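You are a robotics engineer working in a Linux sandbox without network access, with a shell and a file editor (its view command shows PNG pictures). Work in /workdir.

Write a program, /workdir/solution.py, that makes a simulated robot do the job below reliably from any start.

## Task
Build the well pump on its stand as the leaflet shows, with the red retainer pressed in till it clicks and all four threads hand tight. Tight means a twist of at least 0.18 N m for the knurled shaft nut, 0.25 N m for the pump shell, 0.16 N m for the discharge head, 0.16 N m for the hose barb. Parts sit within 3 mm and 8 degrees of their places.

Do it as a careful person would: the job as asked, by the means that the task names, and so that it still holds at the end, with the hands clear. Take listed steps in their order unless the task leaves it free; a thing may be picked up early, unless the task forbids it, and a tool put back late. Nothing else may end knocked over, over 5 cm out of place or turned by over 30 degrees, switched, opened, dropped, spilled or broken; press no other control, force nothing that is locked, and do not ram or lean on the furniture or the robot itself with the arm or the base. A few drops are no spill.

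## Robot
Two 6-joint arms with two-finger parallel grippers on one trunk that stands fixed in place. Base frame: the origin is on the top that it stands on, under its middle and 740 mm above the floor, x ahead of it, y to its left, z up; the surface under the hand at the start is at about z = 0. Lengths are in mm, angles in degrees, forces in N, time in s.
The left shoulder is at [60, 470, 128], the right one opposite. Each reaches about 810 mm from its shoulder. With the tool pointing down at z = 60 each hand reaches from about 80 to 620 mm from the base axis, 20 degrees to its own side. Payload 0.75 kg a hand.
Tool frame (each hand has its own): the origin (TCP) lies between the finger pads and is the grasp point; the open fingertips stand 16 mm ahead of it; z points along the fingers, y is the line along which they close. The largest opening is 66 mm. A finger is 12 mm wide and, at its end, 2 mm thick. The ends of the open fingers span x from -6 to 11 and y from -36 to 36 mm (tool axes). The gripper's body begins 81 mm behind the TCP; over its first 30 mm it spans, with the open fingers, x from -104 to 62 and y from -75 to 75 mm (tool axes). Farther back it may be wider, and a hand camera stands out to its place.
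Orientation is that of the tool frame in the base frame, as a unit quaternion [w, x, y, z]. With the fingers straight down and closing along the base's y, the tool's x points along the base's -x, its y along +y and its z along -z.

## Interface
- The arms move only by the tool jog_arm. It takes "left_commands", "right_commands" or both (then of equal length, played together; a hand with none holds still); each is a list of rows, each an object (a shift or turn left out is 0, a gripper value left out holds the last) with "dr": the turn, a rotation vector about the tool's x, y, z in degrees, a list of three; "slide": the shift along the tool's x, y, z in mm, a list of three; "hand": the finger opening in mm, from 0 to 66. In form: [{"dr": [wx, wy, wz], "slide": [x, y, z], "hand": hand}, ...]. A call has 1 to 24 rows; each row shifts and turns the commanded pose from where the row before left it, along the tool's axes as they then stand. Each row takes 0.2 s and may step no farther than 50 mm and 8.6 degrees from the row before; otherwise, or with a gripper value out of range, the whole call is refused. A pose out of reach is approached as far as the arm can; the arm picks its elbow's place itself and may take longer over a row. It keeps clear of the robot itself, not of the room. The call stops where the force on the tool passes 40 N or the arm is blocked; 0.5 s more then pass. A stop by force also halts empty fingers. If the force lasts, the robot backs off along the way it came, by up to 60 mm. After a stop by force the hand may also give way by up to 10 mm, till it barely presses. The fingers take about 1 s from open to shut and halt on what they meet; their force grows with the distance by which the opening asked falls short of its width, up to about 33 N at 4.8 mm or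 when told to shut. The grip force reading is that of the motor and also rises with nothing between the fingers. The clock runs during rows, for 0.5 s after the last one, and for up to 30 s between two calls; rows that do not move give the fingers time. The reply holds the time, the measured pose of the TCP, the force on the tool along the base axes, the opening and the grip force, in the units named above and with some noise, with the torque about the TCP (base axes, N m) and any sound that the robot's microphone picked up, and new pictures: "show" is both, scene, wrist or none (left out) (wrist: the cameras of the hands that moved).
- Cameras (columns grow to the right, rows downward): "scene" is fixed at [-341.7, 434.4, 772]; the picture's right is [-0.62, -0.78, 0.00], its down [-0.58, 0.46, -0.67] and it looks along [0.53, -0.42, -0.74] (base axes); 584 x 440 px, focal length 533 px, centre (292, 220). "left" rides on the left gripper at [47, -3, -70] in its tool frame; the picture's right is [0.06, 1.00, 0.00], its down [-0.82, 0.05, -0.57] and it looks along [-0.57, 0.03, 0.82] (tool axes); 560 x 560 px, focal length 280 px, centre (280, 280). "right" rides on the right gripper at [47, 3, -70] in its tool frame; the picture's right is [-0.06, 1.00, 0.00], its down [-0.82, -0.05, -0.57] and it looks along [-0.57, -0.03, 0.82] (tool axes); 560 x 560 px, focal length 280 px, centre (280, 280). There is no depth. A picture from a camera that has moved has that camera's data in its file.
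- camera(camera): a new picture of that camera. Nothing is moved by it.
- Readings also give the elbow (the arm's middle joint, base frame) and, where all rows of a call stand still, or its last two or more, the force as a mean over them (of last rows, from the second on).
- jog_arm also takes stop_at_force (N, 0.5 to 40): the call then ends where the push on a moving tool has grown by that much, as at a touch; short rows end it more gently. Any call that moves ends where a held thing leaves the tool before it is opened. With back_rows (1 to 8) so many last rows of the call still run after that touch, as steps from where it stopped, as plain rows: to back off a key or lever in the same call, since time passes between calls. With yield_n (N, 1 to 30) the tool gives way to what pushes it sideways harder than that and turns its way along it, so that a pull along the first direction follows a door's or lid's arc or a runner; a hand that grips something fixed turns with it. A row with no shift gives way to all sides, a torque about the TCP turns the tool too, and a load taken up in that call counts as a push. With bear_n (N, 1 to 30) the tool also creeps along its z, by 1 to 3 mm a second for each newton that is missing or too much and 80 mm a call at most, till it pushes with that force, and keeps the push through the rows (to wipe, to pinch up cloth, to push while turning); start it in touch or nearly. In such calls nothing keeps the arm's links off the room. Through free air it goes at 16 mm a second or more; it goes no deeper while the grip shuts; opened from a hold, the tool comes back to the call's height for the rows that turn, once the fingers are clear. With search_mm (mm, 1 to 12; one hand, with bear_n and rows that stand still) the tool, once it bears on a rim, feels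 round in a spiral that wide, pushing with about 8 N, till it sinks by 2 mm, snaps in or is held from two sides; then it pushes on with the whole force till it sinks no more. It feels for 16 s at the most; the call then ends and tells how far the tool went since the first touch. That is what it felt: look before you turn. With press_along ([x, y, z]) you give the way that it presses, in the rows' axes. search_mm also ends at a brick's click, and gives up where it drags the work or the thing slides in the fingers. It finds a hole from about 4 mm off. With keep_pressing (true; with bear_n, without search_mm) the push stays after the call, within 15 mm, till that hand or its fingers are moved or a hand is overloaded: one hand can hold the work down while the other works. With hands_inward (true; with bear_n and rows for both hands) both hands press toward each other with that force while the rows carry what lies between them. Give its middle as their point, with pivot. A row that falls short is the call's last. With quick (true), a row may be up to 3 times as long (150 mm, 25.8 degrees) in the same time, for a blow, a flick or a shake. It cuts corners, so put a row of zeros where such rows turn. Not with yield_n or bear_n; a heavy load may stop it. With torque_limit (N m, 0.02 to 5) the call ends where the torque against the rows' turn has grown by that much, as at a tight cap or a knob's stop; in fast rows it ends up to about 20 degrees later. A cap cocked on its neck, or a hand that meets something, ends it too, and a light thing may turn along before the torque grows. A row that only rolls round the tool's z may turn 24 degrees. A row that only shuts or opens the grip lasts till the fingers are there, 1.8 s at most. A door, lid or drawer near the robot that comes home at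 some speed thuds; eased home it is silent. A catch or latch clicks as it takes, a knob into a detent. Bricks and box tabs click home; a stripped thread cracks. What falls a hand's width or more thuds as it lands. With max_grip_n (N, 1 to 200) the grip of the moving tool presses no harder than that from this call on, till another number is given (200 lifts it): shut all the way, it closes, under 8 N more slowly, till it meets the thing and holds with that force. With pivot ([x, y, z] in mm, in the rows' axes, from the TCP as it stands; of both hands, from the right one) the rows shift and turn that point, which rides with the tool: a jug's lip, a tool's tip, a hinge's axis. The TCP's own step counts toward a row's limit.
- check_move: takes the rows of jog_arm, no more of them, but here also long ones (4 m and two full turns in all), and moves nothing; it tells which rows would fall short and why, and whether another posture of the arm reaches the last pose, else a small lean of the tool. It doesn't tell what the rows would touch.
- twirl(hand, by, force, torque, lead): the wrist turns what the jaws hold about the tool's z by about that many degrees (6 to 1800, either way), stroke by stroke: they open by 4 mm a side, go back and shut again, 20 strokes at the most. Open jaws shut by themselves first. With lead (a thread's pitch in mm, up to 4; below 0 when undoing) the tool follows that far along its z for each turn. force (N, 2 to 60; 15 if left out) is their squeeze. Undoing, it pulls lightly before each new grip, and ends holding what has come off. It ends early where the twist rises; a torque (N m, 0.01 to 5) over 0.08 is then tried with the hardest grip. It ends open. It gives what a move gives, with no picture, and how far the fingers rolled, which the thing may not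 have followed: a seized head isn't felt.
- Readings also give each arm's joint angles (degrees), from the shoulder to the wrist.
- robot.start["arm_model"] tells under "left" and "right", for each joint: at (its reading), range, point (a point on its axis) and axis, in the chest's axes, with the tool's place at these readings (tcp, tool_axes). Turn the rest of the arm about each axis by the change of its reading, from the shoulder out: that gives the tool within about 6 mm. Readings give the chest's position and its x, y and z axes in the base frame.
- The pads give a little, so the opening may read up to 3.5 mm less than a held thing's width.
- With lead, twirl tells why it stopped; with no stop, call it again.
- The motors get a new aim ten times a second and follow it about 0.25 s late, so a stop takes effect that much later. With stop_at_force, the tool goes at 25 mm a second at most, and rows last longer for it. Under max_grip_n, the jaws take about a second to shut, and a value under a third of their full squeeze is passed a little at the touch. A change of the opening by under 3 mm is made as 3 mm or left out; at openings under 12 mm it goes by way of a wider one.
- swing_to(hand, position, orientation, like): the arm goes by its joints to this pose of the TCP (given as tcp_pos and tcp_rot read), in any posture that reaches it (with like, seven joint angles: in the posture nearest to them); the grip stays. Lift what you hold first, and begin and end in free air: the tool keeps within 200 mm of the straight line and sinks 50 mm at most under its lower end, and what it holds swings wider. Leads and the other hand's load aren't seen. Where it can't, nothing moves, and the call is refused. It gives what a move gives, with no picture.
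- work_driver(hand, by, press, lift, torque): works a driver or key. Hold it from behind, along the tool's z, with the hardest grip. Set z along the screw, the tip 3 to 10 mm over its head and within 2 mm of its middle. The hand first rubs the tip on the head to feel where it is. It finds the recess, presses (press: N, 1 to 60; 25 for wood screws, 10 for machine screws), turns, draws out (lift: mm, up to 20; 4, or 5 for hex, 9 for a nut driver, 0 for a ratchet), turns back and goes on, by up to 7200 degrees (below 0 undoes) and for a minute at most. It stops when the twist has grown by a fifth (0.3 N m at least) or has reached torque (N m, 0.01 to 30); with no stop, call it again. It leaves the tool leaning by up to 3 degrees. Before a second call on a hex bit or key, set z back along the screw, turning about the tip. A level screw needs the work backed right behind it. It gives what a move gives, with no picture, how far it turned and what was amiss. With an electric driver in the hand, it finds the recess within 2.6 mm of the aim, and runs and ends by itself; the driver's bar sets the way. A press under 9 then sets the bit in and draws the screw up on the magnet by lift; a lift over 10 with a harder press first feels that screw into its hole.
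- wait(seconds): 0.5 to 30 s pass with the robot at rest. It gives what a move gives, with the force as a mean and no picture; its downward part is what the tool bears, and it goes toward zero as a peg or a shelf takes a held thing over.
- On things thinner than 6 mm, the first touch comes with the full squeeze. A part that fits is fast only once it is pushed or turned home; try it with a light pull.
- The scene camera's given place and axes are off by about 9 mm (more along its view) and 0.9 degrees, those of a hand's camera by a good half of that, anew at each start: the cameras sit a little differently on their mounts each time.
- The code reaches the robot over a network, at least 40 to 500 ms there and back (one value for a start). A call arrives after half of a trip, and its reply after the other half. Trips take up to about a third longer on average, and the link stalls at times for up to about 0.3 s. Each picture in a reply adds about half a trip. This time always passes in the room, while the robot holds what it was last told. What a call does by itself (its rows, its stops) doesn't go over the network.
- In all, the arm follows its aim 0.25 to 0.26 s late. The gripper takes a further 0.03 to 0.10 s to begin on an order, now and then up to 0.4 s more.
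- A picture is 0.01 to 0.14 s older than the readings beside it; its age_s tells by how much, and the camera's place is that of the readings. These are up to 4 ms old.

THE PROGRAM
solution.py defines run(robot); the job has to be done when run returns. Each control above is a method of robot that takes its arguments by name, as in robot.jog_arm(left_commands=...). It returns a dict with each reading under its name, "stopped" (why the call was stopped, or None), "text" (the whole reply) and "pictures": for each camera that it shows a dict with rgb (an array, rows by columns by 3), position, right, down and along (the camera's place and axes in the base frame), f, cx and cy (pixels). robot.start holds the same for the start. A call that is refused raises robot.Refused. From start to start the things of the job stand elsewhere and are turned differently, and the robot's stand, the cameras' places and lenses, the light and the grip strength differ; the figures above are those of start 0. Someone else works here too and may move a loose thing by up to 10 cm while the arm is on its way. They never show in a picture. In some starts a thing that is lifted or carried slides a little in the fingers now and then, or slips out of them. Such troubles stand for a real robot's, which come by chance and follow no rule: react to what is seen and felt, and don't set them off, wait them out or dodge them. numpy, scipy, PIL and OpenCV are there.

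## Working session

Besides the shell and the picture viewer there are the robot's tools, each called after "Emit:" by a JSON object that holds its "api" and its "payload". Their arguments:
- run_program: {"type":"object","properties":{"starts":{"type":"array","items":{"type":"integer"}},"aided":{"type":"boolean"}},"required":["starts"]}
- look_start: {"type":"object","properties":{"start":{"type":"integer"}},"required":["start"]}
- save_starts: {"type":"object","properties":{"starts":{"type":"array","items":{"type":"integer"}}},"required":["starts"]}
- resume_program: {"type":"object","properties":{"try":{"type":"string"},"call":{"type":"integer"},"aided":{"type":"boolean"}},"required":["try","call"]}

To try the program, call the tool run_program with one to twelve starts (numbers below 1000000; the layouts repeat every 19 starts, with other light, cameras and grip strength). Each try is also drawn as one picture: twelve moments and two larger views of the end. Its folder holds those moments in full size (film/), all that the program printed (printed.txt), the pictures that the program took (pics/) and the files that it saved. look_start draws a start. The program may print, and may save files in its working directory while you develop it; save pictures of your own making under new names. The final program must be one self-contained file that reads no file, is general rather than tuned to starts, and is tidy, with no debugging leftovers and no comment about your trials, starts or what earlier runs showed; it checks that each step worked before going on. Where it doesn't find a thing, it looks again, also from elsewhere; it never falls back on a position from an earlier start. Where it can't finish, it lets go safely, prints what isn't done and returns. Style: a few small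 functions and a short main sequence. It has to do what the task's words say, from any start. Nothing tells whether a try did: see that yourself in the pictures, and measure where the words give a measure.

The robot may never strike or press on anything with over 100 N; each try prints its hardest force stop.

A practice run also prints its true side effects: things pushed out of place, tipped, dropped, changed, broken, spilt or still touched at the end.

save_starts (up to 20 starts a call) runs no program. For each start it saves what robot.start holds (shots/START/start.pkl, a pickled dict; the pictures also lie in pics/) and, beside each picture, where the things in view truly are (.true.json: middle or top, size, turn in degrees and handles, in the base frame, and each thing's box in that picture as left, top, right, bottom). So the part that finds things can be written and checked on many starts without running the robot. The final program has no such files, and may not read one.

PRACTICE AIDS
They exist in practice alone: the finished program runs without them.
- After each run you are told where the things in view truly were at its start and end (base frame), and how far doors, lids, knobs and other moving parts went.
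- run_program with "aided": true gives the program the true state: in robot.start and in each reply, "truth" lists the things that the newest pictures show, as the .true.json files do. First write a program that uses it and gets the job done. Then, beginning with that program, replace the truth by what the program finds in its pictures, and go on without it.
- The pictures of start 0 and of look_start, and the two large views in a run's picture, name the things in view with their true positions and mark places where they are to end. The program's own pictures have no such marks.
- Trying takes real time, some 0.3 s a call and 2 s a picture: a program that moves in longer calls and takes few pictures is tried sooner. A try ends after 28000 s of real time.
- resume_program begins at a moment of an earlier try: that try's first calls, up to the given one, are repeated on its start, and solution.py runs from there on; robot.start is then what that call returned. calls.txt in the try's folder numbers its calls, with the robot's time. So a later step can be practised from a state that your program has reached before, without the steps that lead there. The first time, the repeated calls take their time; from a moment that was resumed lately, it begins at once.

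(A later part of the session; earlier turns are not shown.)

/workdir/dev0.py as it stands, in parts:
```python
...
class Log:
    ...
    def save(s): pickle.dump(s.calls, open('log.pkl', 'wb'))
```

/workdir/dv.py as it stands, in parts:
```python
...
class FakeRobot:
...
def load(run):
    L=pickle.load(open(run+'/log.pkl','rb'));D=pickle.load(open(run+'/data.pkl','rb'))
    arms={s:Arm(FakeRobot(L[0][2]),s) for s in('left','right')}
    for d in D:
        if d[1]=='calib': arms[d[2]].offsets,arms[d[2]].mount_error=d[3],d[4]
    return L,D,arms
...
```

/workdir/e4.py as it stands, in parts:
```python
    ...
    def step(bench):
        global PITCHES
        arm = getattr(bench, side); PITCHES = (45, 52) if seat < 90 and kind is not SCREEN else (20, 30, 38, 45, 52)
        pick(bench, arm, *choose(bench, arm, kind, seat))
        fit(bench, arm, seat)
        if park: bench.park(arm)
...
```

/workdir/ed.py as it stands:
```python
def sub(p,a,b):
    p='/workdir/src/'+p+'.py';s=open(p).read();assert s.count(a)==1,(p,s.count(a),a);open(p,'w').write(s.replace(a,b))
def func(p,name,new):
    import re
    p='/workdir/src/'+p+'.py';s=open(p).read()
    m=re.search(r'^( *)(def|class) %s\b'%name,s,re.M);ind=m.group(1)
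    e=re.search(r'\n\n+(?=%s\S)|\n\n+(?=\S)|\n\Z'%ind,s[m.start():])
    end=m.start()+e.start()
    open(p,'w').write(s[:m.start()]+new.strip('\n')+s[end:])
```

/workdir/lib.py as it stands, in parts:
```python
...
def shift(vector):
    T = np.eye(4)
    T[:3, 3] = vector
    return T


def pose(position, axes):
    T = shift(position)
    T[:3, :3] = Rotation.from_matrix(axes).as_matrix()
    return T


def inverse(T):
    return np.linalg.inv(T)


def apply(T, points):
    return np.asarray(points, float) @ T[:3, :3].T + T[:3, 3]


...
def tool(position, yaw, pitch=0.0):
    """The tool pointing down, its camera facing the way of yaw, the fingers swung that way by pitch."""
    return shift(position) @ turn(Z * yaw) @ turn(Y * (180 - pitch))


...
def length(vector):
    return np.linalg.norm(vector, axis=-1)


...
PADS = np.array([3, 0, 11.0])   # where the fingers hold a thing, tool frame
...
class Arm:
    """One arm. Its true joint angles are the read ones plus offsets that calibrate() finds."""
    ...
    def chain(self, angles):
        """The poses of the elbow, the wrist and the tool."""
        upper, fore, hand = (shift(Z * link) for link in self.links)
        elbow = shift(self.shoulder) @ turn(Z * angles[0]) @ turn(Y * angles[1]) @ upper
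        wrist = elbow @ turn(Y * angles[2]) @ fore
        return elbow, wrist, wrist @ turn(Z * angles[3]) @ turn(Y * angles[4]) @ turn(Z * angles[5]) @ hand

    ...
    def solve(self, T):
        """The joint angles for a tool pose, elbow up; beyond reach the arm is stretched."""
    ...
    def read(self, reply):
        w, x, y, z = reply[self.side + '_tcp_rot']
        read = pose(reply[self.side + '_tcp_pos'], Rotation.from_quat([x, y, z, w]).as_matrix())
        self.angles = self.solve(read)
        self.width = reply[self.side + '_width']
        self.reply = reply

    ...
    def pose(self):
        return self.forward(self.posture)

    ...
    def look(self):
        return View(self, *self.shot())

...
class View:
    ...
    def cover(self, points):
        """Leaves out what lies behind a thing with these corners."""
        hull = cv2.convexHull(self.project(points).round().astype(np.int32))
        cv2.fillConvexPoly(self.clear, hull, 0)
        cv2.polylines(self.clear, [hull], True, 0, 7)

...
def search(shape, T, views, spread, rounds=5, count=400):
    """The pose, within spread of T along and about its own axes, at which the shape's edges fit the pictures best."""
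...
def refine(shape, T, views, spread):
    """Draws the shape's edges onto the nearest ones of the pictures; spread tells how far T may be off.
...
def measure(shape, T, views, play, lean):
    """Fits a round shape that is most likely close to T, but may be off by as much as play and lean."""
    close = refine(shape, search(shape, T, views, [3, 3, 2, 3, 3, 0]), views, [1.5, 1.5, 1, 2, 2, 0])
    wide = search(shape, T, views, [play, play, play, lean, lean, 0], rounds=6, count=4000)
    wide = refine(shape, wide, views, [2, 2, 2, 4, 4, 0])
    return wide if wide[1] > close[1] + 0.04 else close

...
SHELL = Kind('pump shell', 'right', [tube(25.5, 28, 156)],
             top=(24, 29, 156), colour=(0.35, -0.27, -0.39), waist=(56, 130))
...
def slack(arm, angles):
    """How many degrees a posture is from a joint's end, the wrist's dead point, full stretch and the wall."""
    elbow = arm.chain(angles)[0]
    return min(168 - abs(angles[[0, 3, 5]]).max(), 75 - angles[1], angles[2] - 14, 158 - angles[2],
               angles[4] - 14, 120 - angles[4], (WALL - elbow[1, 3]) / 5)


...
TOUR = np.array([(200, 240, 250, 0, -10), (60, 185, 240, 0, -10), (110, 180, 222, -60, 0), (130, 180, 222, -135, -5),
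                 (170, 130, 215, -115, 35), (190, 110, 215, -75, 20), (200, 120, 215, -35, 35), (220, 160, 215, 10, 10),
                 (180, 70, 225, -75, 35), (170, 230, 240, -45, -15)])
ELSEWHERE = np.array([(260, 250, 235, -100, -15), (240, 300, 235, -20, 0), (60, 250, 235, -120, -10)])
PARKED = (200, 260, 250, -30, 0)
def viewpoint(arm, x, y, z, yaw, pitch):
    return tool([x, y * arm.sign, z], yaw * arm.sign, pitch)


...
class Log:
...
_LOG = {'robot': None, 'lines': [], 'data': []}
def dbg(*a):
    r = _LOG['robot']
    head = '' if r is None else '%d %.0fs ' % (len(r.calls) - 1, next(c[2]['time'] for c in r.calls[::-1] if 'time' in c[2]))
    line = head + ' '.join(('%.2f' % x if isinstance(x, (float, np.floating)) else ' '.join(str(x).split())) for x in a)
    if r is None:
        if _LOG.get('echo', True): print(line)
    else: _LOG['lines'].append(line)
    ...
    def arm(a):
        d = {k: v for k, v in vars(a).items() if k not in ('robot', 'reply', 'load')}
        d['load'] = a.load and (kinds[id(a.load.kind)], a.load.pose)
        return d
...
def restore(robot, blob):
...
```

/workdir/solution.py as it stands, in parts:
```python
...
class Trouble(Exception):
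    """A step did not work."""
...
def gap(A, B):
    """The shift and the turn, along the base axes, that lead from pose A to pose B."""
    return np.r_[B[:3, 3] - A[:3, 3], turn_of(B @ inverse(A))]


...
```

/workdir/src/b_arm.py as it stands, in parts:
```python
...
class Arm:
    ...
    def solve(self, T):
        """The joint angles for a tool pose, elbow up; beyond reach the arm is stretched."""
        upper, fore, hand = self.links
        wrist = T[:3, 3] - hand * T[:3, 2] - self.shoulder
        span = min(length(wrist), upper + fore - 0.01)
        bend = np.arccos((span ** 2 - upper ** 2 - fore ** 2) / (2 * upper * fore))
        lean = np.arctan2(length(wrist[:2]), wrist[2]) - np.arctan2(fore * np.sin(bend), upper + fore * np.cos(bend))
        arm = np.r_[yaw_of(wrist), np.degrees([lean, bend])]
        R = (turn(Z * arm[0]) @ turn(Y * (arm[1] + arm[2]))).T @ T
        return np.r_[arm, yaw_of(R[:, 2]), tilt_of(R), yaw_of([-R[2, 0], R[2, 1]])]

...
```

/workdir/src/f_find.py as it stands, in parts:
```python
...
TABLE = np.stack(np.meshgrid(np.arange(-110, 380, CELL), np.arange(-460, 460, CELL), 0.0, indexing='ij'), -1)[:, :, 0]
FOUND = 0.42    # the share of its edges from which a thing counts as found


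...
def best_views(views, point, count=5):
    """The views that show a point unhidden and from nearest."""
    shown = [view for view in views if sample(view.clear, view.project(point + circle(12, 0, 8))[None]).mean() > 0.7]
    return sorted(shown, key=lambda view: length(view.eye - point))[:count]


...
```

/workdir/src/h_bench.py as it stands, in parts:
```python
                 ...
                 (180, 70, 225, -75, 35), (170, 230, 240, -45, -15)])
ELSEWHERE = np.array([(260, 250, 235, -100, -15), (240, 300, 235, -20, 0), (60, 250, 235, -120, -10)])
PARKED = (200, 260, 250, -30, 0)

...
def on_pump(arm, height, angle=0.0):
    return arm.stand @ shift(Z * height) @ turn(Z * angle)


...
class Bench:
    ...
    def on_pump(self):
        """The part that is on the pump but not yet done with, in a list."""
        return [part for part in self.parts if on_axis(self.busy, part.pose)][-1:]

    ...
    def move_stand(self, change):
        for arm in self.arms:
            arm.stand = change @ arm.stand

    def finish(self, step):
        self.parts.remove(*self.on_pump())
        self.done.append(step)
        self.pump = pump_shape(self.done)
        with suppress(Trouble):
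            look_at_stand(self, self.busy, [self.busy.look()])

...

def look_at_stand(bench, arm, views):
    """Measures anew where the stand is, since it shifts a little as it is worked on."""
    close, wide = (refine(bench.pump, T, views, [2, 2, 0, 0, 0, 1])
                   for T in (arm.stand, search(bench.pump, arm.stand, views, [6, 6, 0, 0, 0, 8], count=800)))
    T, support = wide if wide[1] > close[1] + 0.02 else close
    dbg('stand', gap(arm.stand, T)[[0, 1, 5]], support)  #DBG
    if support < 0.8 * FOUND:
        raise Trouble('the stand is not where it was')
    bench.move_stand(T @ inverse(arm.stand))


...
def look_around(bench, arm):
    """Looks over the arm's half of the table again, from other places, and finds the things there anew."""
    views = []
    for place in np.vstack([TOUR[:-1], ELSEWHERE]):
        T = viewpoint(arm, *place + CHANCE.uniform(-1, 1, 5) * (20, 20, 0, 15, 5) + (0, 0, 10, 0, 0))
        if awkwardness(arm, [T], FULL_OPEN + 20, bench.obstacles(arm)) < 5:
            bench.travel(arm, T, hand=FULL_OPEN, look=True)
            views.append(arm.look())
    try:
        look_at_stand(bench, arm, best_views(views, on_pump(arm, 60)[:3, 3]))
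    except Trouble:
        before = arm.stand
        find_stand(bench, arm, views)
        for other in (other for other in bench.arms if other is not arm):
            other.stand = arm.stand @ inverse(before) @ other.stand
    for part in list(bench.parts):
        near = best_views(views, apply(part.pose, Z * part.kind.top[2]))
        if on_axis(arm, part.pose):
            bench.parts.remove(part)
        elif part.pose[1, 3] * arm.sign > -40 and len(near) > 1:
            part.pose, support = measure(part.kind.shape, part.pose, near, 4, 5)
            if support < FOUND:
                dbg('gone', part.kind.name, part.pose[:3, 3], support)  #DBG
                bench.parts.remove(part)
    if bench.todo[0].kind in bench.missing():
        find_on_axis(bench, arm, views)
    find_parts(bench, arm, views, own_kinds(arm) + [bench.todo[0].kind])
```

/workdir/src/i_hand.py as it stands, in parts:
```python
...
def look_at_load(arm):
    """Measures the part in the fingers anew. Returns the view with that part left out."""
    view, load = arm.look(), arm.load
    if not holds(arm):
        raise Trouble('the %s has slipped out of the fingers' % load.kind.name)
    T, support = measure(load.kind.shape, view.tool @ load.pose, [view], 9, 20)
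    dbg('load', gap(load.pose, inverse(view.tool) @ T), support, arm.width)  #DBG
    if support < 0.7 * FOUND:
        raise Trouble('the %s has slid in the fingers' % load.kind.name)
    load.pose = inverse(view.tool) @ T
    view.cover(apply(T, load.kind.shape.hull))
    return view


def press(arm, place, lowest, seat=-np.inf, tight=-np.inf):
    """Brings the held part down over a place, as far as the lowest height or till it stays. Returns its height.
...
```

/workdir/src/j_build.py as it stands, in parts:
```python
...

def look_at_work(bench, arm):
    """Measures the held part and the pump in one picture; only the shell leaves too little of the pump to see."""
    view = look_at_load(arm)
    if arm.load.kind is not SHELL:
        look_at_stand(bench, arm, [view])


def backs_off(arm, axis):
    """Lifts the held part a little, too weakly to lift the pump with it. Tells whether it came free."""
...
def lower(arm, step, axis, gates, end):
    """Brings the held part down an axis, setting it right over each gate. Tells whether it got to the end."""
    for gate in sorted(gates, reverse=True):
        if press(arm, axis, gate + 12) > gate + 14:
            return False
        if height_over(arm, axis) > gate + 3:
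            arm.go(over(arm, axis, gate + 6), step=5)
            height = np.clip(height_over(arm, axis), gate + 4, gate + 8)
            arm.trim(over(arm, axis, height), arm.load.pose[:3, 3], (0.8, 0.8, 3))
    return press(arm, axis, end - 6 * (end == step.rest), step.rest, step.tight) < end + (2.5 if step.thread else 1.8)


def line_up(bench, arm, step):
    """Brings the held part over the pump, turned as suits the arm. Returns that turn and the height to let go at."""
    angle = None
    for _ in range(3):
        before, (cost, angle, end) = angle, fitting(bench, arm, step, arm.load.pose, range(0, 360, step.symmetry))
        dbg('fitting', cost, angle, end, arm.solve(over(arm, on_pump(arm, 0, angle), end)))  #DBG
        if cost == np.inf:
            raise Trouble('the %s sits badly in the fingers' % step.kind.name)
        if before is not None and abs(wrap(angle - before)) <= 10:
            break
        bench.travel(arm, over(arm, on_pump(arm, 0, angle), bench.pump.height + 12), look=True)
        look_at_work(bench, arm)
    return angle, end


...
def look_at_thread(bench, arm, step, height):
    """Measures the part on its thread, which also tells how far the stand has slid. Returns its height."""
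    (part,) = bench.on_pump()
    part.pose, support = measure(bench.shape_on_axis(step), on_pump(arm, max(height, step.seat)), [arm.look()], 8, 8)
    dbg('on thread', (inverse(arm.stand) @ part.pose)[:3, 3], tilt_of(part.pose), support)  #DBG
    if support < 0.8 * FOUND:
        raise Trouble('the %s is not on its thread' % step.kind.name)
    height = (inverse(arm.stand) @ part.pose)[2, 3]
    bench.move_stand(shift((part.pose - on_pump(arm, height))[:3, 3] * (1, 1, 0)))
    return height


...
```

```bash
cd /workdir && cat > sh.py <<'E'
"""sh.py RUN...: shell entries: estimated foot offsets (place frame) at first touch of each attempt"""
import sys,re,numpy as np
for run in sys.argv[1:]:
    on=False;out=[];last=None;pitch=None
    for l in open(run+'/dbg.txt'):
        w=l.split()
        if len(w)<3: continue
        if w[2]=='=====': on=w[3]=='s13'
        if not on: continue
        if w[2]=='pick': out.append('PICK %s p%s'%(w[3][0],w[-1][:-3]))
        if w[2]=='press':
            p=np.array(re.findall(r'\[([^\]]*)\]',l)[0].split(),float)
            if last is not None and last>159 and p[2]<=159: out.append('(%.1f %.1f z%.0f)'%tuple(p))
            elif last is not None and last>148 and p[2]<=148: out.append('IN(%.1f %.1f)'%tuple(p[:2]))
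            last=p[2]
        if w[2]=='CAUGHT': out.append('C');last=170
    print(run[5:],' '.join(out))
E
python sh.py runs/037_start* runs/038_start* runs/039_start*
```

```text
037_start1 PICK r p50 PICK r p20 IN(-0.6 -0.6)
037_start11 
037_start14 PICK r p20 IN(-0.8 -0.4)
037_start2 PICK r p10 IN(-1.0 -0.2)
037_start4 PICK r p20 IN(-0.3 1.0)
038_start19 PICK r p10 PICK r p20 (2.8 2.4 z156) C (3.3 -0.4 z158) C (3.3 -0.8 z158) C (1.8 -2.9 z155) IN(0.9 -1.9)
038_start22 PICK r p10 (1.1 -1.2 z154) IN(0.3 -2.4)
038_start24 PICK r p10 (4.4 -0.3 z158) C (2.0 -1.9 z157) IN(1.8 -2.1) C (0.5 -0.3 z136) C (2.7 -1.9 z137) C (1.3 -1.9 z139) C (1.6 -0.5 z135) C (0.1 0.7 z84)
038_start25 PICK r p60 PICK r p60 PICK r p20 (4.3 0.7 z158) C (1.6 0.1 z153) IN(1.0 -0.5)
039_start26 PICK r p10 (-0.3 1.5 z154) IN(0.3 -0.1)
039_start27 PICK r p10 (1.4 -0.2 z156) C (1.1 2.1 z157) C (0.5 1.8 z157) C (-0.9 0.2 z156) C (-0.5 0.2 z154) IN(0.1 -0.3)
039_start28 PICK r p20 (0.7 -1.9 z152) IN(-0.3 -1.8)
039_start29 PICK r p20 (1.0 -0.1 z153) IN(1.2 0.1)
039_start31 PICK r p60 PICK r p20 (1.5 2.0 z156) C (2.9 2.0 z158) C (-0.7 2.3 z156) IN(-1.8 2.0)
039_start32 PICK r p10 (1.0 2.1 z157) C (0.9 0.8 z156) C (1.9 -0.8 z157) C (-0.6 1.2 z155) C (0.1 0.3 z156) C (0.2 0.5 z157) C (1.7 0.0 z157) C (2.7 -2.1 z158) C (0.5 -0.1 z155) C (-1.3 -0.0 z157) C (-0.2 2.9 z18) PICK r p10 (4.0 2.3 z156) C (0.8 1.0 z155) IN(1.4 0.1)
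```

```bash
cd /workdir && cat dv.py | head -50; python - <<'E'
import pickle,numpy as np
from PIL import Image
a=[]
for run,i in (('039_start32',457),('039_start32',472),('039_start28',None)):
    L=pickle.load(open('runs/%s/log.pkl'%run,'rb'))
    if i is None: i=[int(l.split()[0]) for l in open('runs/%s/dbg.txt'%run) if ' load ' in l and l.split()[-1].startswith('5')][1]
    a.append(L[i][2]['pictures']['right']['rgb'])
Image.fromarray(np.hstack(a)).save('tmp/a.png')
E
```

```text
"""offline helpers"""
import pickle,sys,json,glob,re
import lib
from lib import *
class FakeRobot:
    def __init__(s,start): s.start=start
def load(run):
    L=pickle.load(open(run+'/log.pkl','rb'));D=pickle.load(open(run+'/data.pkl','rb'))
    arms={s:Arm(FakeRobot(L[0][2]),s) for s in('left','right')}
    for d in D:
        if d[1]=='calib': arms[d[2]].offsets,arms[d[2]].mount_error=d[3],d[4]
    return L,D,arms
class Lazy:
    def __init__(s,*a): s.a=a
    def __call__(s): return View(*s.a)
def shots(L,arm,lo=1,hi=1e9):
    out={};arm.angles=np.zeros(6)
    for i,(n,k,r) in enumerate(L):
        if arm.side+'_tcp_pos' in r: arm.read(r)
        if lo<=i<=hi and arm.side in r.get('pictures',{}): out[i]=Lazy(arm,arm.angles.copy(),arm.width,r['pictures'][arm.side])
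    return out
def truth(s):
    T={}
    for f in glob.glob(f'shots/{s}/pics/*.true.json'):
        for t in json.load(open(f))['things']: T[(t['name'],tuple(t['centre']))]=t
    return list(T.values())
def crop(view,shape,T,size=300,draw=True,pad=1.3,others=()):
    c=apply(T,[0,0,shape.height/2]);u=view.project(c);R=np.hypot(shape.radius,shape.height/2)*pad*view.f/max(((c-view.eye)@view.camera[:3,2]),30)
    s=size/2/R;M=np.array([[-s,0,size/2+s*u[0]],[0,-s,size/2+s*u[1]]])
    im=cv2.warpAffine(view.rgb,M,(size,size),flags=cv2.INTER_CUBIC)[...,::-1].copy()
    if draw:
        for sh,TT,col in ((shape,T,(0,255,0)),)+tuple(others):
          for v,p,n in sightings(sh,TT,[view]):
            for q in v.project(p+TT[:3,3])@M[:,:2].T+M[:,2]: cv2.circle(im,tuple((q*16).round().astype(int)),10,col,-1,cv2.LINE_AA,4)
    return im
def label(im,t): cv2.putText(im,t,(3,14),0,.45,(0,0,0),3);cv2.putText(im,t,(3,14),0,.45,(255,255,255),1);return im
def tile(ims,cols,out='tmp/m.png'):
    h=max(i.shape[0] for i in ims);w=max(i.shape[1] for i in ims);W=np.zeros((h*((len(ims)+cols-1)//cols),w*cols,3),np.uint8)
    for j,i in enumerate(ims): W[h*(j//cols):h*(j//cols)+i.shape[0],w*(j%cols):w*(j%cols)+i.shape[1]]=i
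    cv2.imwrite(out,W)
def plane(v,o,a,b,ra,rb,s,grid=10):
    A,B=np.meshgrid(np.arange(ra[0],ra[1],1/s),np.arange(rb[1],rb[0],-1/s))
    uv=v.project(np.array(o)+A[...,None]*a+B[...,None]*b).astype(np.float32)
    im=cv2.remap(v.rgb,uv[...,0],uv[...,1],cv2.INTER_CUBIC)[...,::-1].copy()
    if grid:
        for g in range(-500,500,grid):
            if ra[0]<g<ra[1]: x=int(round((g-ra[0])*s));im[::4,x]=(0,255,0);cv2.putText(im,str(g),(x-8,10),0,.35,(0,255,255))
            if rb[0]<g<rb[1]: y=int(round((rb[1]-g)*s));im[y,::4]=(0,255,0);cv2.putText(im,str(g),(0,y+3),0,.35,(0,255,255))
    return im
def sideview(v,T,r,z0,z1,s,grid=5):
```

View /workdir/tmp/a.png

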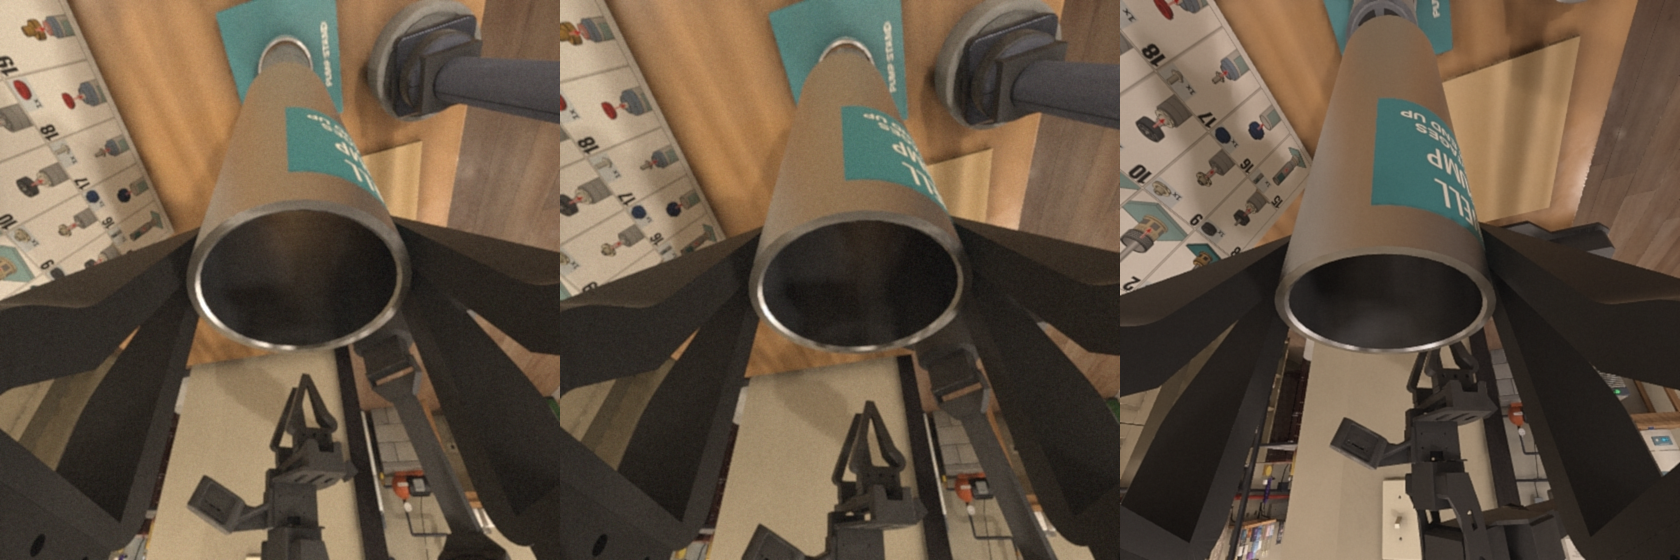

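```bash
cd /workdir && cat lib.py | head -20; cat > sh2.py <<'E'
"""sh2.py RUN...: bias of the shell's entry against what the stand's measure in the same picture says"""
from dv import *
for run in sys.argv[1:]:
    L=pickle.load(open(run+'/log.pkl','rb'));D=pickle.load(open(run+'/data.pkl','rb'))
    blob=[d[3] for d in D if d[1]=='state' and d[2]=='s13']
    if not blob: continue
    bench=restore(FakeRobot(L[0][2]),blob[0]);arm=bench.arms[0];lib._LOG['echo']=False
    on=False;loads=[];ins=[]
    for l in open(run+'/dbg.txt'):
        w=l.split()
        if len(w)<3: continue
        if w[2]=='=====': on=w[3]=='s13'
        if not on: continue
        if w[2]=='TROUBLE': break
        if w[2]=='load': loads.append(int(w[0]))
        if w[2]=='press':
            z=float(re.findall(r'\[([^\]]*)\]',l)[0].split()[2])
            if 100<z<150 and loads: ins.append((int(w[0]),loads[-1],z))
    def meas(i):
        arm.read(L[i][2]);v=arm.look();h=(v.tool@shift(PADS))[2,3]-130
        if length((inverse(arm.stand)@v.tool@shift(PADS))[:2,3])>30 or h<100: return None
        T,s=measure(SHELL.shape,shift(np.r_[(v.tool@shift(PADS))[:2,3],h]),[v],9,20);T,s=measure(SHELL.shape,T,[v],4,5)
        v.cover(apply(T,SHELL.shape.hull));return v,inverse(v.tool)@T,s
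    M={i:meas(i) for i in loads};M={i:m for i,m in M.items() if m}
    out=[]
    for i,(v,ld,s) in list(M.items())[:4]:
        T,su=refine(bench.pump,arm.stand,[v],[2,2,0,0,0,1]);out.append('(%.1f %.1f|%.2f)'%(*(T-arm.stand)[:2,3],su))
    b=[]
    for i,j,z in ins[:4]:
        if j in M: arm.read(L[i][2]);b.append((arm.pose@M[j][1]-arm.stand)[:2,3])
    v=list(M.values())[0][0] if M else None
    print(run[5:],'toolx',v and v.tool[:2,0].round(1),'stand says',*out,' IN',np.round(b,1).tolist())
E
OMP_NUM_THREADS=1 python sh2.py runs/038_start* runs/039_start*
```

```text
"""Builds the well pump on its stand.

Each arm first calibrates itself from its own pictures. Every part is then found and measured by fitting its
outline to the hand camera's pictures, picked, measured again in the fingers, and brought onto the pump's axis.
Lengths are in mm, angles in degrees; a pose is a 4 x 4 matrix in the base frame.
"""
from collections import Counter
from contextlib import suppress
from functools import cache

import cv2
import numpy as np
from scipy.spatial.transform import Rotation

X, Y, Z = np.eye(3)
CHANCE = np.random.default_rng(0)


class Trouble(Exception):
    """A step did not work."""
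038_start19 toolx None stand says  IN []
038_start22 toolx [-0.5 -0.9] stand says (-0.4 -0.2|0.52)  IN [[1.3, -2.9], [1.2, -2.4], [2.2, -2.6], [1.2, -5.7]]Traceback (most recent call last):
  File "/workdir/sh2.py", line 24, in <module>
    M={i:meas(i) for i in loads};M={i:m for i,m in M.items() if m}
         ~~~~^^^
  File "/workdir/sh2.py", line 20, in meas
    arm.read(L[i][2]);v=arm.look();h=(v.tool@shift(PADS))[2,3]-130
    ~~~~~~~~^^^^^^^^^
  File "/workdir/lib.py", line 144, in read
    w, x, y, z = reply[self.side + '_tcp_rot']
                 ~~~~~^^^^^^^^^^^^^^^^^^^^^^^^
KeyError: 'right_tcp_rot'
```

```bash
cd /workdir && python - <<'E'
s=open('sh2.py').read()
s=s.replace("arm.read(L[i][2]);v=arm.look();","arm.read(L[i if 'right_tcp_rot' in L[i][2] else i-1][2]);arm.reply=L[i][2];v=arm.look();")
open('sh2.py','w').write(s)
E
OMP_NUM_THREADS=1 python sh2.py runs/037_start* runs/038_start* runs/039_start*
```

```text
037_start1 toolx [-0.2 -0.9] stand says (-0.1 -0.9|0.53)  IN [[0.6, 0.3], [0.2, -1.1], [-0.1, -0.9], [-0.3, -1.1]]
037_start14 toolx [-0.2 -0.9] stand says (-0.6 0.0|0.50)  IN [[0.4, -0.9], [1.6, -1.4], [0.4, -1.9], [1.0, -0.2]]
037_start2 toolx [-0.3 -0.9] stand says (0.2 -0.0|0.55)  IN [[-1.1, -1.0], [-1.0, -0.7], [0.6, 0.6], [0.2, -0.3]]
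037_start4 toolx [-0.3 -0.9] stand says (0.1 -0.0|0.59)  IN [[-1.8, -0.6], [-1.6, 0.7], [-1.7, 0.3], [-1.3, 0.7]]
038_start19 toolx None stand says  IN []
038_start22 toolx [-0.5 -0.9] stand says (-0.4 -0.2|0.52)  IN [[1.3, -2.9], [1.2, -2.4], [2.2, -2.6], [1.2, -5.7]]
038_start24 toolx [-0.3 -0.9] stand says (0.3 -0.6|0.54) (-0.2 -0.6|0.62) (-0.2 -0.6|0.65) (0.1 -0.7|0.65)  IN [[3.2, -1.8], [3.0, -1.9], [3.3, 0.6], [4.2, 2.3]]
038_start25 toolx None stand says  IN []
039_start26 toolx [-0.2 -1. ] stand says (0.7 -0.4|0.56)  IN [[0.0, 0.0], [-0.9, 0.8], [-1.2, -0.1], [-1.2, 0.4]]
039_start27 toolx [-0.2 -1. ] stand says (-0.2 -0.5|0.45) (-0.5 -0.7|0.60) (-0.3 -0.4|0.58) (-0.3 -0.2|0.55)  IN [[0.0, 1.3], [0.7, 0.7], [-1.8, 0.7], [-0.3, 1.3]]
039_start28 toolx [-0.2 -0.9] stand says (-0.5 0.4|0.48)  IN [[0.2, -1.2], [0.1, -0.9], [0.2, -0.5], [0.2, -1.0]]
039_start29 toolx [-0.2 -0.9] stand says (0.5 -0.7|0.55)  IN [[1.5, -0.0], [1.5, -0.3], [1.2, -0.1], [1.1, 0.4]]
039_start31 toolx [-0.2 -0.9] stand says (-0.1 0.0|0.43) (0.1 0.1|0.46) (0.2 -0.1|0.54)  IN [[-0.4, 1.1], [0.2, 0.5], [0.0, 0.7], [0.5, 0.7]]
039_start32 toolx [-0.2 -1. ] stand says (-0.4 -0.5|0.47) (-0.7 -0.0|0.62) (-0.6 -0.4|0.59) (-0.4 -0.3|0.53)  IN []
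```

```bash
cd /workdir && grep -h -E "TROUBLE|GAVE" runs/03[5-9]_start*/dbg.txt | cut -d' ' -f3- | sort | uniq -c | sort -rn; grep -E "slipped|slid in|missed" runs/03[5-9]_start*/dbg.txt | cut -c1-150; grep -h SOUND runs/03[5-9]_start*/dbg.txt | cut -d' ' -f3- | sort | uniq -c
```

```text
     17 TROUBLE the valve poppet is not where it was
     15 TROUBLE the impeller does not go on
      6 TROUBLE the bearing sleeve cannot be gripped
      4 TROUBLE the valve poppet is not home
      3 TROUBLE the impeller is not where it was
      2 TROUBLE the stand is not where it was
      2 TROUBLE the shaft nut is not home
      2 TROUBLE the left arm was held up
      2 TROUBLE the bearing sleeve is not home
      2 GAVE UP the valve poppet could not be fitted
      2 GAVE UP the impeller could not be fitted
      1 TROUBLE the right arm was held up
      1 TROUBLE the pump shell slipped out of the fingers
      1 TROUBLE the pump shell does not go on
      1 TROUBLE the inlet screen slipped out of the fingers
      1 TROUBLE the inlet screen does not go on
      1 TROUBLE the hose barb is not where it was
      1 TROUBLE the hose barb has not run down its thread
      1 TROUBLE the fingers missed the diffuser
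      1 TROUBLE the discharge head has not run down its thread
      1 TROUBLE the diffuser is not where it was
      1 TROUBLE the diffuser does not go on
      1 GAVE UP the bearing sleeve could not be fitted
runs/037_start11/dbg.txt:229 499s TROUBLE the fingers missed the diffuser
runs/037_start4/dbg.txt:29 91s TROUBLE the inlet screen slipped out of the fingers
runs/038_start19/dbg.txt:473 917s TROUBLE the pump shell slipped out of the fingers
     12 SOUND snap
```

```bash
cd /workdir && cat > slides.py <<'E'
import sys,re,glob,numpy as np
for f in sorted(glob.glob('runs/03[7-9]_start*/dbg.txt'))+sys.argv[1:]:
    out=[];prev=''
    for l in open(f):
        w=l.split()
        if len(w)<3: continue
        if w[2]=='pick': kind=' '.join(w[4:6]).split('[')[0];first=True
        if w[2]=='load' and first:
            g=np.array(re.findall(r'\[([^\]]*)\]',l)[0].split(),float);first=False
            if np.linalg.norm(g[:3])>4 or np.linalg.norm(g[3:5])>6: out.append('%s@%s %s'%(kind,w[0],g[:5].round(0).astype(int).tolist()))
    print(f.split('/')[1],'; '.join(out))
E
python slides.py
```

```text
037_start1 
037_start11 
037_start14 inlet screen@41 [-1, -4, 1, 1, 3]
037_start2 
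037_start4 impeller @330 [-4, 0, 3, 0, 0]; valve poppet@639 [0, 0, 4, 0, 1]
038_start19 pump shell@493 [2, -2, 8, 0, 0]
038_start22 
038_start24 impeller @63 [3, 0, -3, 0, 0]
038_start25 impeller @354 [4, 0, -2, 0, 0]
039_start26 inlet screen@42 [-1, 2, 4, 0, 1]
039_start27 
039_start28 
039_start29 inlet screen@29 [-3, -1, 5, 0, 1]
039_start31 impeller @63 [-5, 0, 3, 0, -4]
039_start32 
```

```bash
cd /workdir && python ep.py runs/037_start4 screen 24 48 | cut -c1-200; python ep.py runs/038_start19 shell 466 496 | cut -c1-200; grep -E "^(29|473) " runs/037_start4/dbg.txt runs/038_start19/dbg.txt | grep CUT | cut -c1-300; python - <<'E'
import pickle
for r,i in(('037_start4',29),('038_start19',473)):
    L=pickle.load(open('/workdir/runs/%s/log.pkl'%r,'rb'))
    print([l for l in L[i][2]['text'].split('\n') if 'stop' in l or 'heard' in l or 'width' in l])
E
```

```text
24 T(-208 -137 z8 t0) 
25  look inlet screen [-0.53 1.8 -1.4 -0.05 0.29 -0.01] 0.47
26  look inlet screen [0.15 0.04 -0.15 -0.09 -0.15 -0.] 0.52; trim [-1.5 1.3 -0.7]
27  trim [0.0 -0.7 0.6]
28 T(-208 -135 z8 t0) gripped 54.6 [-0.07 -0.7 0.74 0.2 -0.02 -0.09]
29 T(-219 -135 z6 t14) CUT right ['stopped in row 4 (right hand): the held thing left the tool; the com; TROUBLE the inlet screen slipped out of the fingers
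45  stand [0.15 -0.04 0.] 0.55; on axis [-2.7 1.6 16.6] 0.37; found inlet screen [-3.3 -169.3 7.1] 13.6 0.69; fetch 19.9; pick right inlet screen [-3.3 -169.3 7.1] 13.6 pitch 52.0
46  look inlet screen [-0.72 0.94 -1.4 -0.5 0.09 -0.13] 0.43
47  look inlet screen [0.61 0.33 0.74 0.28 -0.51 0.07] 0.53; trim [1.7 1.2 1.6]
48  trim [-0.9 -1.2 -0.2]
466 T(27 -234 z8 t0) twist 15.8 0.34 25.5
469  stand [-1.3 1.8 -1.9] 0.55; ===== s13 pump shell; fetch 4.7; pick right pump shell [217.8 -271.5 9.1] 0.00 pitch 10.0
470  look pump shell [0.05 -0.32 -0.37 0.05 0.1 -0.] 0.75
471  look pump shell [0.1 0.14 -0.05 -0.02 -0.02 0.] 0.69; trim [0.4 0.7 0.6]
472 T(27 -235 z8 t0) gripped 54.8 [0.54 0.32 0.97 0.01 0.02 0.01]
473 T(28 -236 z8 t0) CUT right ['stopped in row 4 (right hand): the held thing left the tool; the com; TROUBLE the pump shell slipped out of the fingers
488  stand [-0.17 -0.09 0.04] 0.49; on axis [-2.0 -0.36 47.8] 1.6 0.29; found pump shell [218.0 -272.8 9.0] 0.00 0.55; label 611; fetch 5.0; pick right pump shell [218.0 -272.8 9.0] 0.00 pitch 20.0
489  look pump shell [0.24 -0.25 -0.79 0.02 0.08 0.] 0.75
490  look pump shell [0. 0.02 0.02 0.02 0. 0.] 0.71; trim [-0.2 0.1 0.3]
491  gripped 54.4 [0.19 -0.32 0.66 0.53 0.3 0.05]
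492 T(26 -237 z41 t0) fitting 1.3 200 50 [72.7 16.4 81.7 0.63 61.8 -3.3]
493 T(3 -3 z190 t1) load [2.1 -1.8 7.9 0.21 -0.47 -0.04] 0.64 53.6; fitting 1.1 200 50 [72.8 16.6 79.8 0.78 64.0 -3.2]
494 T(3 0 z183 t1) press [3.3 -2.0 182.0] F1.2 Fz -0.8
495 T(3 1 z174 t1) press [4.0 -0.8 172.6] F1.0 Fz -0.7
496 T(3 1 z166 t1) press [4.1 -1.3 164.9] F0.9 Fz -1.1; trim [-4.2 -0.6 -0.0]
runs/037_start4/dbg.txt:29 91s CUT right ['stopped in row 4 (right hand): the held thing left the tool; the commanded pose is now the measured one']
runs/038_start19/dbg.txt:473 917s CUT right ['stopped in row 4 (right hand): the held thing left the tool; the commanded pose is now the measured one']
['left_width: 66.0', 'right_width: 32.2', 'stopped in row 4 (right hand): the held thing left the tool; the commanded pose is now the measured one']
['left_width: 42.2', 'right_width: 26.3', 'stops so far: 1, the hardest at 41 N', 'stopped in row 4 (right hand): the held thing left the tool; the commanded pose is now the measured one']
```

```bash
cd /workdir && python - <<'E'
s=open('sh2.py').read()
s=s.replace("out.append('(%.1f %.1f|%.2f)'%(*(T-arm.stand)[:2,3],su))","W,sw=refine(bench.pump,search(bench.pump,arm.stand,[v],[6,6,0,0,0,8],count=800),[v],[2,2,0,0,0,1]);out.append('(%.1f %.1f|%.2f w %.1f %.1f|%.2f)'%(*(T-arm.stand)[:2,3],su,*(W-arm.stand)[:2,3],sw))")
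s=s.replace(",' IN',np.round(b,1).tolist())",")")
open('sh3.py','w').write(s)
E
OMP_NUM_THREADS=1 python sh3.py runs/037_start* runs/038_start* runs/039_start*
```

```text
037_start1 toolx [-0.2 -0.9] stand says (-0.1 -0.9|0.53 w -0.2 -1.0|0.54)
037_start14 toolx [-0.2 -0.9] stand says (-0.6 0.0|0.50 w -0.7 0.0|0.50)
037_start2 toolx [-0.3 -0.9] stand says (0.2 0.0|0.54 w -0.3 -0.5|0.49)
037_start4 toolx [-0.3 -0.9] stand says (0.1 -0.0|0.59 w 0.1 0.0|0.59)
038_start19 toolx None stand says
038_start22 toolx [-0.5 -0.9] stand says (-0.4 -0.2|0.52 w -1.6 -4.1|0.43)
038_start24 toolx [-0.3 -0.9] stand says (0.3 -0.6|0.54 w 0.5 -1.1|0.52) (-0.2 -0.6|0.62 w -0.2 -0.6|0.62) (-0.2 -0.6|0.65 w -0.2 -0.6|0.65) (0.1 -0.7|0.65 w 0.1 -0.7|0.65)
038_start25 toolx None stand says
039_start26 toolx [-0.2 -1. ] stand says (0.8 -0.4|0.58 w -0.2 -3.0|0.45)
039_start27 toolx [-0.2 -1. ] stand says (-0.2 -0.5|0.45 w -1.2 -3.2|0.37) (-0.5 -0.7|0.60 w -0.5 -0.8|0.60) (-0.3 -0.4|0.58 w -0.4 -0.5|0.58) (-0.3 -0.2|0.56 w -1.0 -3.0|0.44)
039_start28 toolx [-0.2 -0.9] stand says (-0.5 0.4|0.48 w -0.2 -3.3|0.65)
039_start29 toolx [-0.2 -0.9] stand says (0.5 -0.7|0.55 w 0.5 -0.9|0.55)
039_start31 toolx [-0.2 -0.9] stand says (-0.1 -0.0|0.43 w 0.2 -1.3|0.49) (0.1 0.2|0.47 w -0.0 -1.5|0.41) (0.2 -0.1|0.54 w 0.6 0.2|0.61)
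039_start32 toolx [-0.2 -1. ] stand says (-0.4 -0.5|0.47 w -0.8 -2.4|0.48) (-0.7 -0.0|0.62 w -0.8 -0.0|0.62) (-0.6 -0.4|0.59 w -0.6 -0.4|0.59) (-0.4 -0.3|0.53 w -0.7 -2.0|0.46)
```

```bash
cd /workdir && cat > tmp/w.py <<'E'
import sys;sys.path.insert(0,'.')
from dv import *
for s in (0,12,18):
    st=pickle.load(open(f'shots/{s}/start.pkl','rb'));arm=Arm(FakeRobot(st),'left')
    print(s,arm.shoulder,[round(arm.chain(arm.solve(viewpoint(arm,*p)))[0][1,3]) for p in [*TOUR,*ELSEWHERE,PARKED]],[round(slack(arm,arm.solve(viewpoint(arm,*p)))) for p in [*TOUR,*ELSEWHERE,PARKED]])
for run in sorted(glob.glob('runs/039_start*')):
    L=pickle.load(open(run+'/log.pkl','rb'));e=np.array([c[2]['left_elbow'] for c in L if 'left_elbow' in c[2]])
    print(run,e[:,1].max(),(e[:,1]>500).sum(),e[e[:,1].argmax()],e[:,1].argmax())
E
python tmp/w.py; grep -n "elbow" runs/006_start18/printed.txt | head -3
```

```text
0 [ 60. 470. 128.] [479, 483, 475, 462, 479, 455, 477, 432, 464, 459, 444, 506, 519, 509] [4, 3, 5, 7, 4, 9, 4, 13, 7, 8, 11, -2, -4, -2]
12 [ 60.  470.  128.1] [479, 483, 475, 462, 479, 455, 477, 432, 464, 459, 444, 506, 519, 509] [4, 3, 5, 7, 4, 9, 4, 13, 7, 8, 11, -2, -4, -2]
18 [ 60. 470. 128.] [479, 483, 475, 462, 479, 455, 477, 432, 464, 459, 444, 506, 519, 509] [4, 3, 5, 7, 4, 9, 4, 13, 7, 8, 11, -2, -4, -2]
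runs/039_start26 510.9 391 [ 31.  510.9 430. ] 43
runs/039_start27 512.0 511 [ 33. 512. 430.] 559
runs/039_start28 510.0 309 [ 34.1 510.  429.9] 39
runs/039_start29 511.1 490 [ 32.2 511.1 430. ] 612
runs/039_start31 510.1 410 [ 32.  510.1 429.9] 39
runs/039_start32 512.0 506 [ 32.7 512.  430.1] 63
```

```bash
cd /workdir && cat > tmp/w.py <<'E'
import sys;sys.path.insert(0,'.')
from dv import *
st=pickle.load(open(f'shots/0/start.pkl','rb'));arm=Arm(FakeRobot(st),'left')
for p in [(200,260,250,-20,-12),(200,260,250,-30,-12),(200,260,250,-30,-10),(250,300,235,-20,-12),(260,300,235,-20,-10),(60,215,235,-120,-15),(60,220,235,-110,-15)]:
    a=arm.solve(viewpoint(arm,*p));print(p,round(arm.chain(a)[0][1,3]),round(slack(arm,a)),a.round())
for s in range(19):
    st=pickle.load(open(f'shots/{s}/start.pkl','rb'));print(s,st['left_tcp_pos'],st['left_elbow'],st['right_tcp_pos'])
E
python tmp/w.py
```

```text
(200, 260, 250, -20, -12) 480 4 [-51.  -2.  90.  -6. 102. -32.]
(200, 260, 250, -30, -12) 478 4 [-53.  -2.  90.  -5. 103. -23.]
(200, 260, 250, -30, -10) 483 3 [-53.  -3.  90.  -4. 102. -24.]
(250, 300, 235, -20, -12) 474 5 [-39.  -1.  92.  -4. 101. -19.]
(260, 300, 235, -20, -10) 473 5 [-38.  -1.  91.  -3.  99. -18.]
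(60, 215, 235, -120, -15) 469 6 [-95.   0.  91.   6. 102.  26.]
(60, 220, 235, -110, -15) 471 5 [-93.  -0.  91.   4. 103.  17.]
0 [297.1, 295.4, 292.6] [62.8, 468.1, 434.1] [348.3, -48.3, 225.0]
1 [285.1, 306.9, 312.3] [53.0, 475.0, 433.9] [396.9, -469.8, 305.8]
2 [348.9, 276.0, 227.9] [102.9, 440.9, 428.9] [286.6, -16.8, 225.2]
3 [301.1, 291.6, 344.0] [80.1, 455.1, 433.2] [285.7, -24.4, 224.9]
4 [391.8, 356.6, 263.9] [114.2, 452.0, 429.1] [288.4, 0.0, 228.7]
5 [345.4, 235.4, 226.8] [116.8, 423.0, 425.0] [344.6, -68.0, 224.6]
6 [308.4, 283.1, 282.6] [75.1, 459.0, 432.9] [287.3, -3.5, 225.2]
7 [277.7, 220.9, 326.6] [93.1, 431.9, 430.2] [281.5, -59.0, 265.4]
8 [377.9, 280.8, 253.3] [124.9, 431.2, 424.0] [282.2, -54.5, 276.3]
9 [398.2, 333.5, 254.1] [125.1, 444.2, 426.0] [287.5, -9.3, 225.5]
10 [357.4, 284.3, 255.6] [107.2, 440.0, 428.8] [287.7, -7.7, 225.0]
11 [350.6, 227.4, 228.0] [124.1, 417.1, 422.0] [348.0, -48.8, 225.2]
12 [285.5, 209.9, 317.8] [99.8, 422.9, 427.9] [286.4, -21.2, 225.8]
13 [362.8, 357.0, 228.5] [85.9, 460.0, 432.8] [347.8, -51.0, 225.2]
14 [407.5, 400.8, 249.1] [118.0, 458.1, 427.9] [286.6, 1.8, 224.6]
15 [297.8, 294.9, 322.6] [69.9, 463.0, 434.1] [347.0, -53.5, 225.2]
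16 [304.6, 287.2, 293.1] [72.0, 461.0, 434.0] [348.3, -49.8, 224.5]
17 [312.0, 279.7, 334.3] [90.1, 447.1, 431.9] [345.1, -65.7, 224.4]
18 [311.1, 351.8, 287.0] [47.0, 475.9, 434.1] [394.7, -470.3, 202.0]
```

```bash
cd /workdir && cp -r src bak/src_039 && python - <<'E'
from ed import *
sub('src/b_arm.py',"span = min(length(wrist), upper + fore - 0.01)","span = np.clip(length(wrist), abs(upper - fore) + 0.01, upper + fore - 0.01)")
sub('src/h_bench.py',"ELSEWHERE = np.array([(260, 250, 235, -100, -15), (240, 300, 235, -20, 0), (60, 250, 235, -120, -10)])\nPARKED = (200, 260, 250, -30, 0)",
"ELSEWHERE = np.array([(260, 250, 235, -100, -15), (230, 300, 235, -30, -12), (60, 220, 235, -110, -15)])\nPARKED = (200, 260, 250, -30, -12)")
sub('src/h_bench.py',"""        with suppress(Trouble):
            look_at_stand(self, self.busy, [self.busy.look()])""","""        look_at_stand(self, self.busy, [self.busy.look()])""")
func('src/h_bench.py','look_at_stand','''def look_at_stand(bench, arm, views):
    """Measures anew where the stand is, since it shifts a little as it is worked on. Tells whether it was seen."""
    close, wide = (refine(bench.pump, T, views, [2, 2, 0, 0, 0, 1])
                   for T in (arm.stand, search(bench.pump, arm.stand, views, [6, 6, 0, 0, 0, 8], count=800)))
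    T, support = wide if wide[1] > close[1] + 0.02 else close
    dbg('stand', gap(arm.stand, T)[[0, 1, 5]], support)  #DBG
    if support > STILL_THERE:
        bench.move_stand(T @ inverse(arm.stand))
    return support > STILL_THERE
''')
sub('src/h_bench.py',"""    try:
        look_at_stand(bench, arm, best_views(views, on_pump(arm, 60)[:3, 3]))
    except Trouble:
""","""    if not look_at_stand(bench, arm, best_views(views, on_pump(arm, 60)[:3, 3])):
""")
sub('src/f_find.py',"FOUND = 0.42    # the share of its edges from which a thing counts as found\n","FOUND, STILL_THERE = 0.42, 0.33    # the share of its edges that a thing has to show, anywhere or at a known place\n")
sub('src/i_hand.py',"support < 0.7 * FOUND","support < 0.9 * STILL_THERE")
sub('src/j_build.py',"support < 0.8 * FOUND","support < STILL_THERE")
func('src/j_build.py','look_at_work','''def look_at_work(bench, arm):
    """Measures the held part and the pump in one picture, unless it is the shell, which hides the pump.

    Returns False if the pump was not seen at its place.
    """
    view = look_at_load(arm)
    return arm.load.kind is SHELL or look_at_stand(bench, arm, [view])
''')
sub('src/j_build.py',"""look=True)
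        look_at_work(bench, arm)
    return angle, end""","""look=True)
        if not look_at_work(bench, arm):
            raise Trouble('the stand is not where it was')
    return angle, end""")
sub('src/j_build.py',"""    return press(arm, axis, end - 6 * (end == step.rest), step.rest, step.tight) < end + (2.5 if step.thread else 1.8)""",
"""    height = press(arm, axis, end - 6 * (end == step.rest), step.rest, step.tight)
    return height < step.rest + step.drop + (2.5 if step.thread else 1.8)""")
E
python build.py final && awk 'length>120{print FILENAME": "FNR": "length}' solution.py; python -m pyflakes solution.py 2>&1 | head; grep -n "for bench.mishaps" solution.py
```

```text
solution.py: 305: 123
solution.py: 378: 122
solution.py: 497: 123
solution.py: 538: 123
solution.py: 589: 121
solution.py: 675: 122
solution.py: 718: 121
solution.py: 758: 122
solution.py: 897: 122
solution.py: 1285: 124
python3.13: No module named pyflakes
1482:    for bench.mishaps in range(7):Traceback (most recent call last):
  File "<stdin>", line 2, in <module>
  File "/workdir/ed.py", line 2, in sub
    p='/workdir/src/'+p+'.py';s=open(p).read();assert s.count(a)==1,(p,s.count(a),a);open(p,'w').write(s.replace(a,b))
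                                ~~~~^^^
FileNotFoundError: [Errno 2] No such file or directory: '/workdir/src/src/b_arm.py.py'
```

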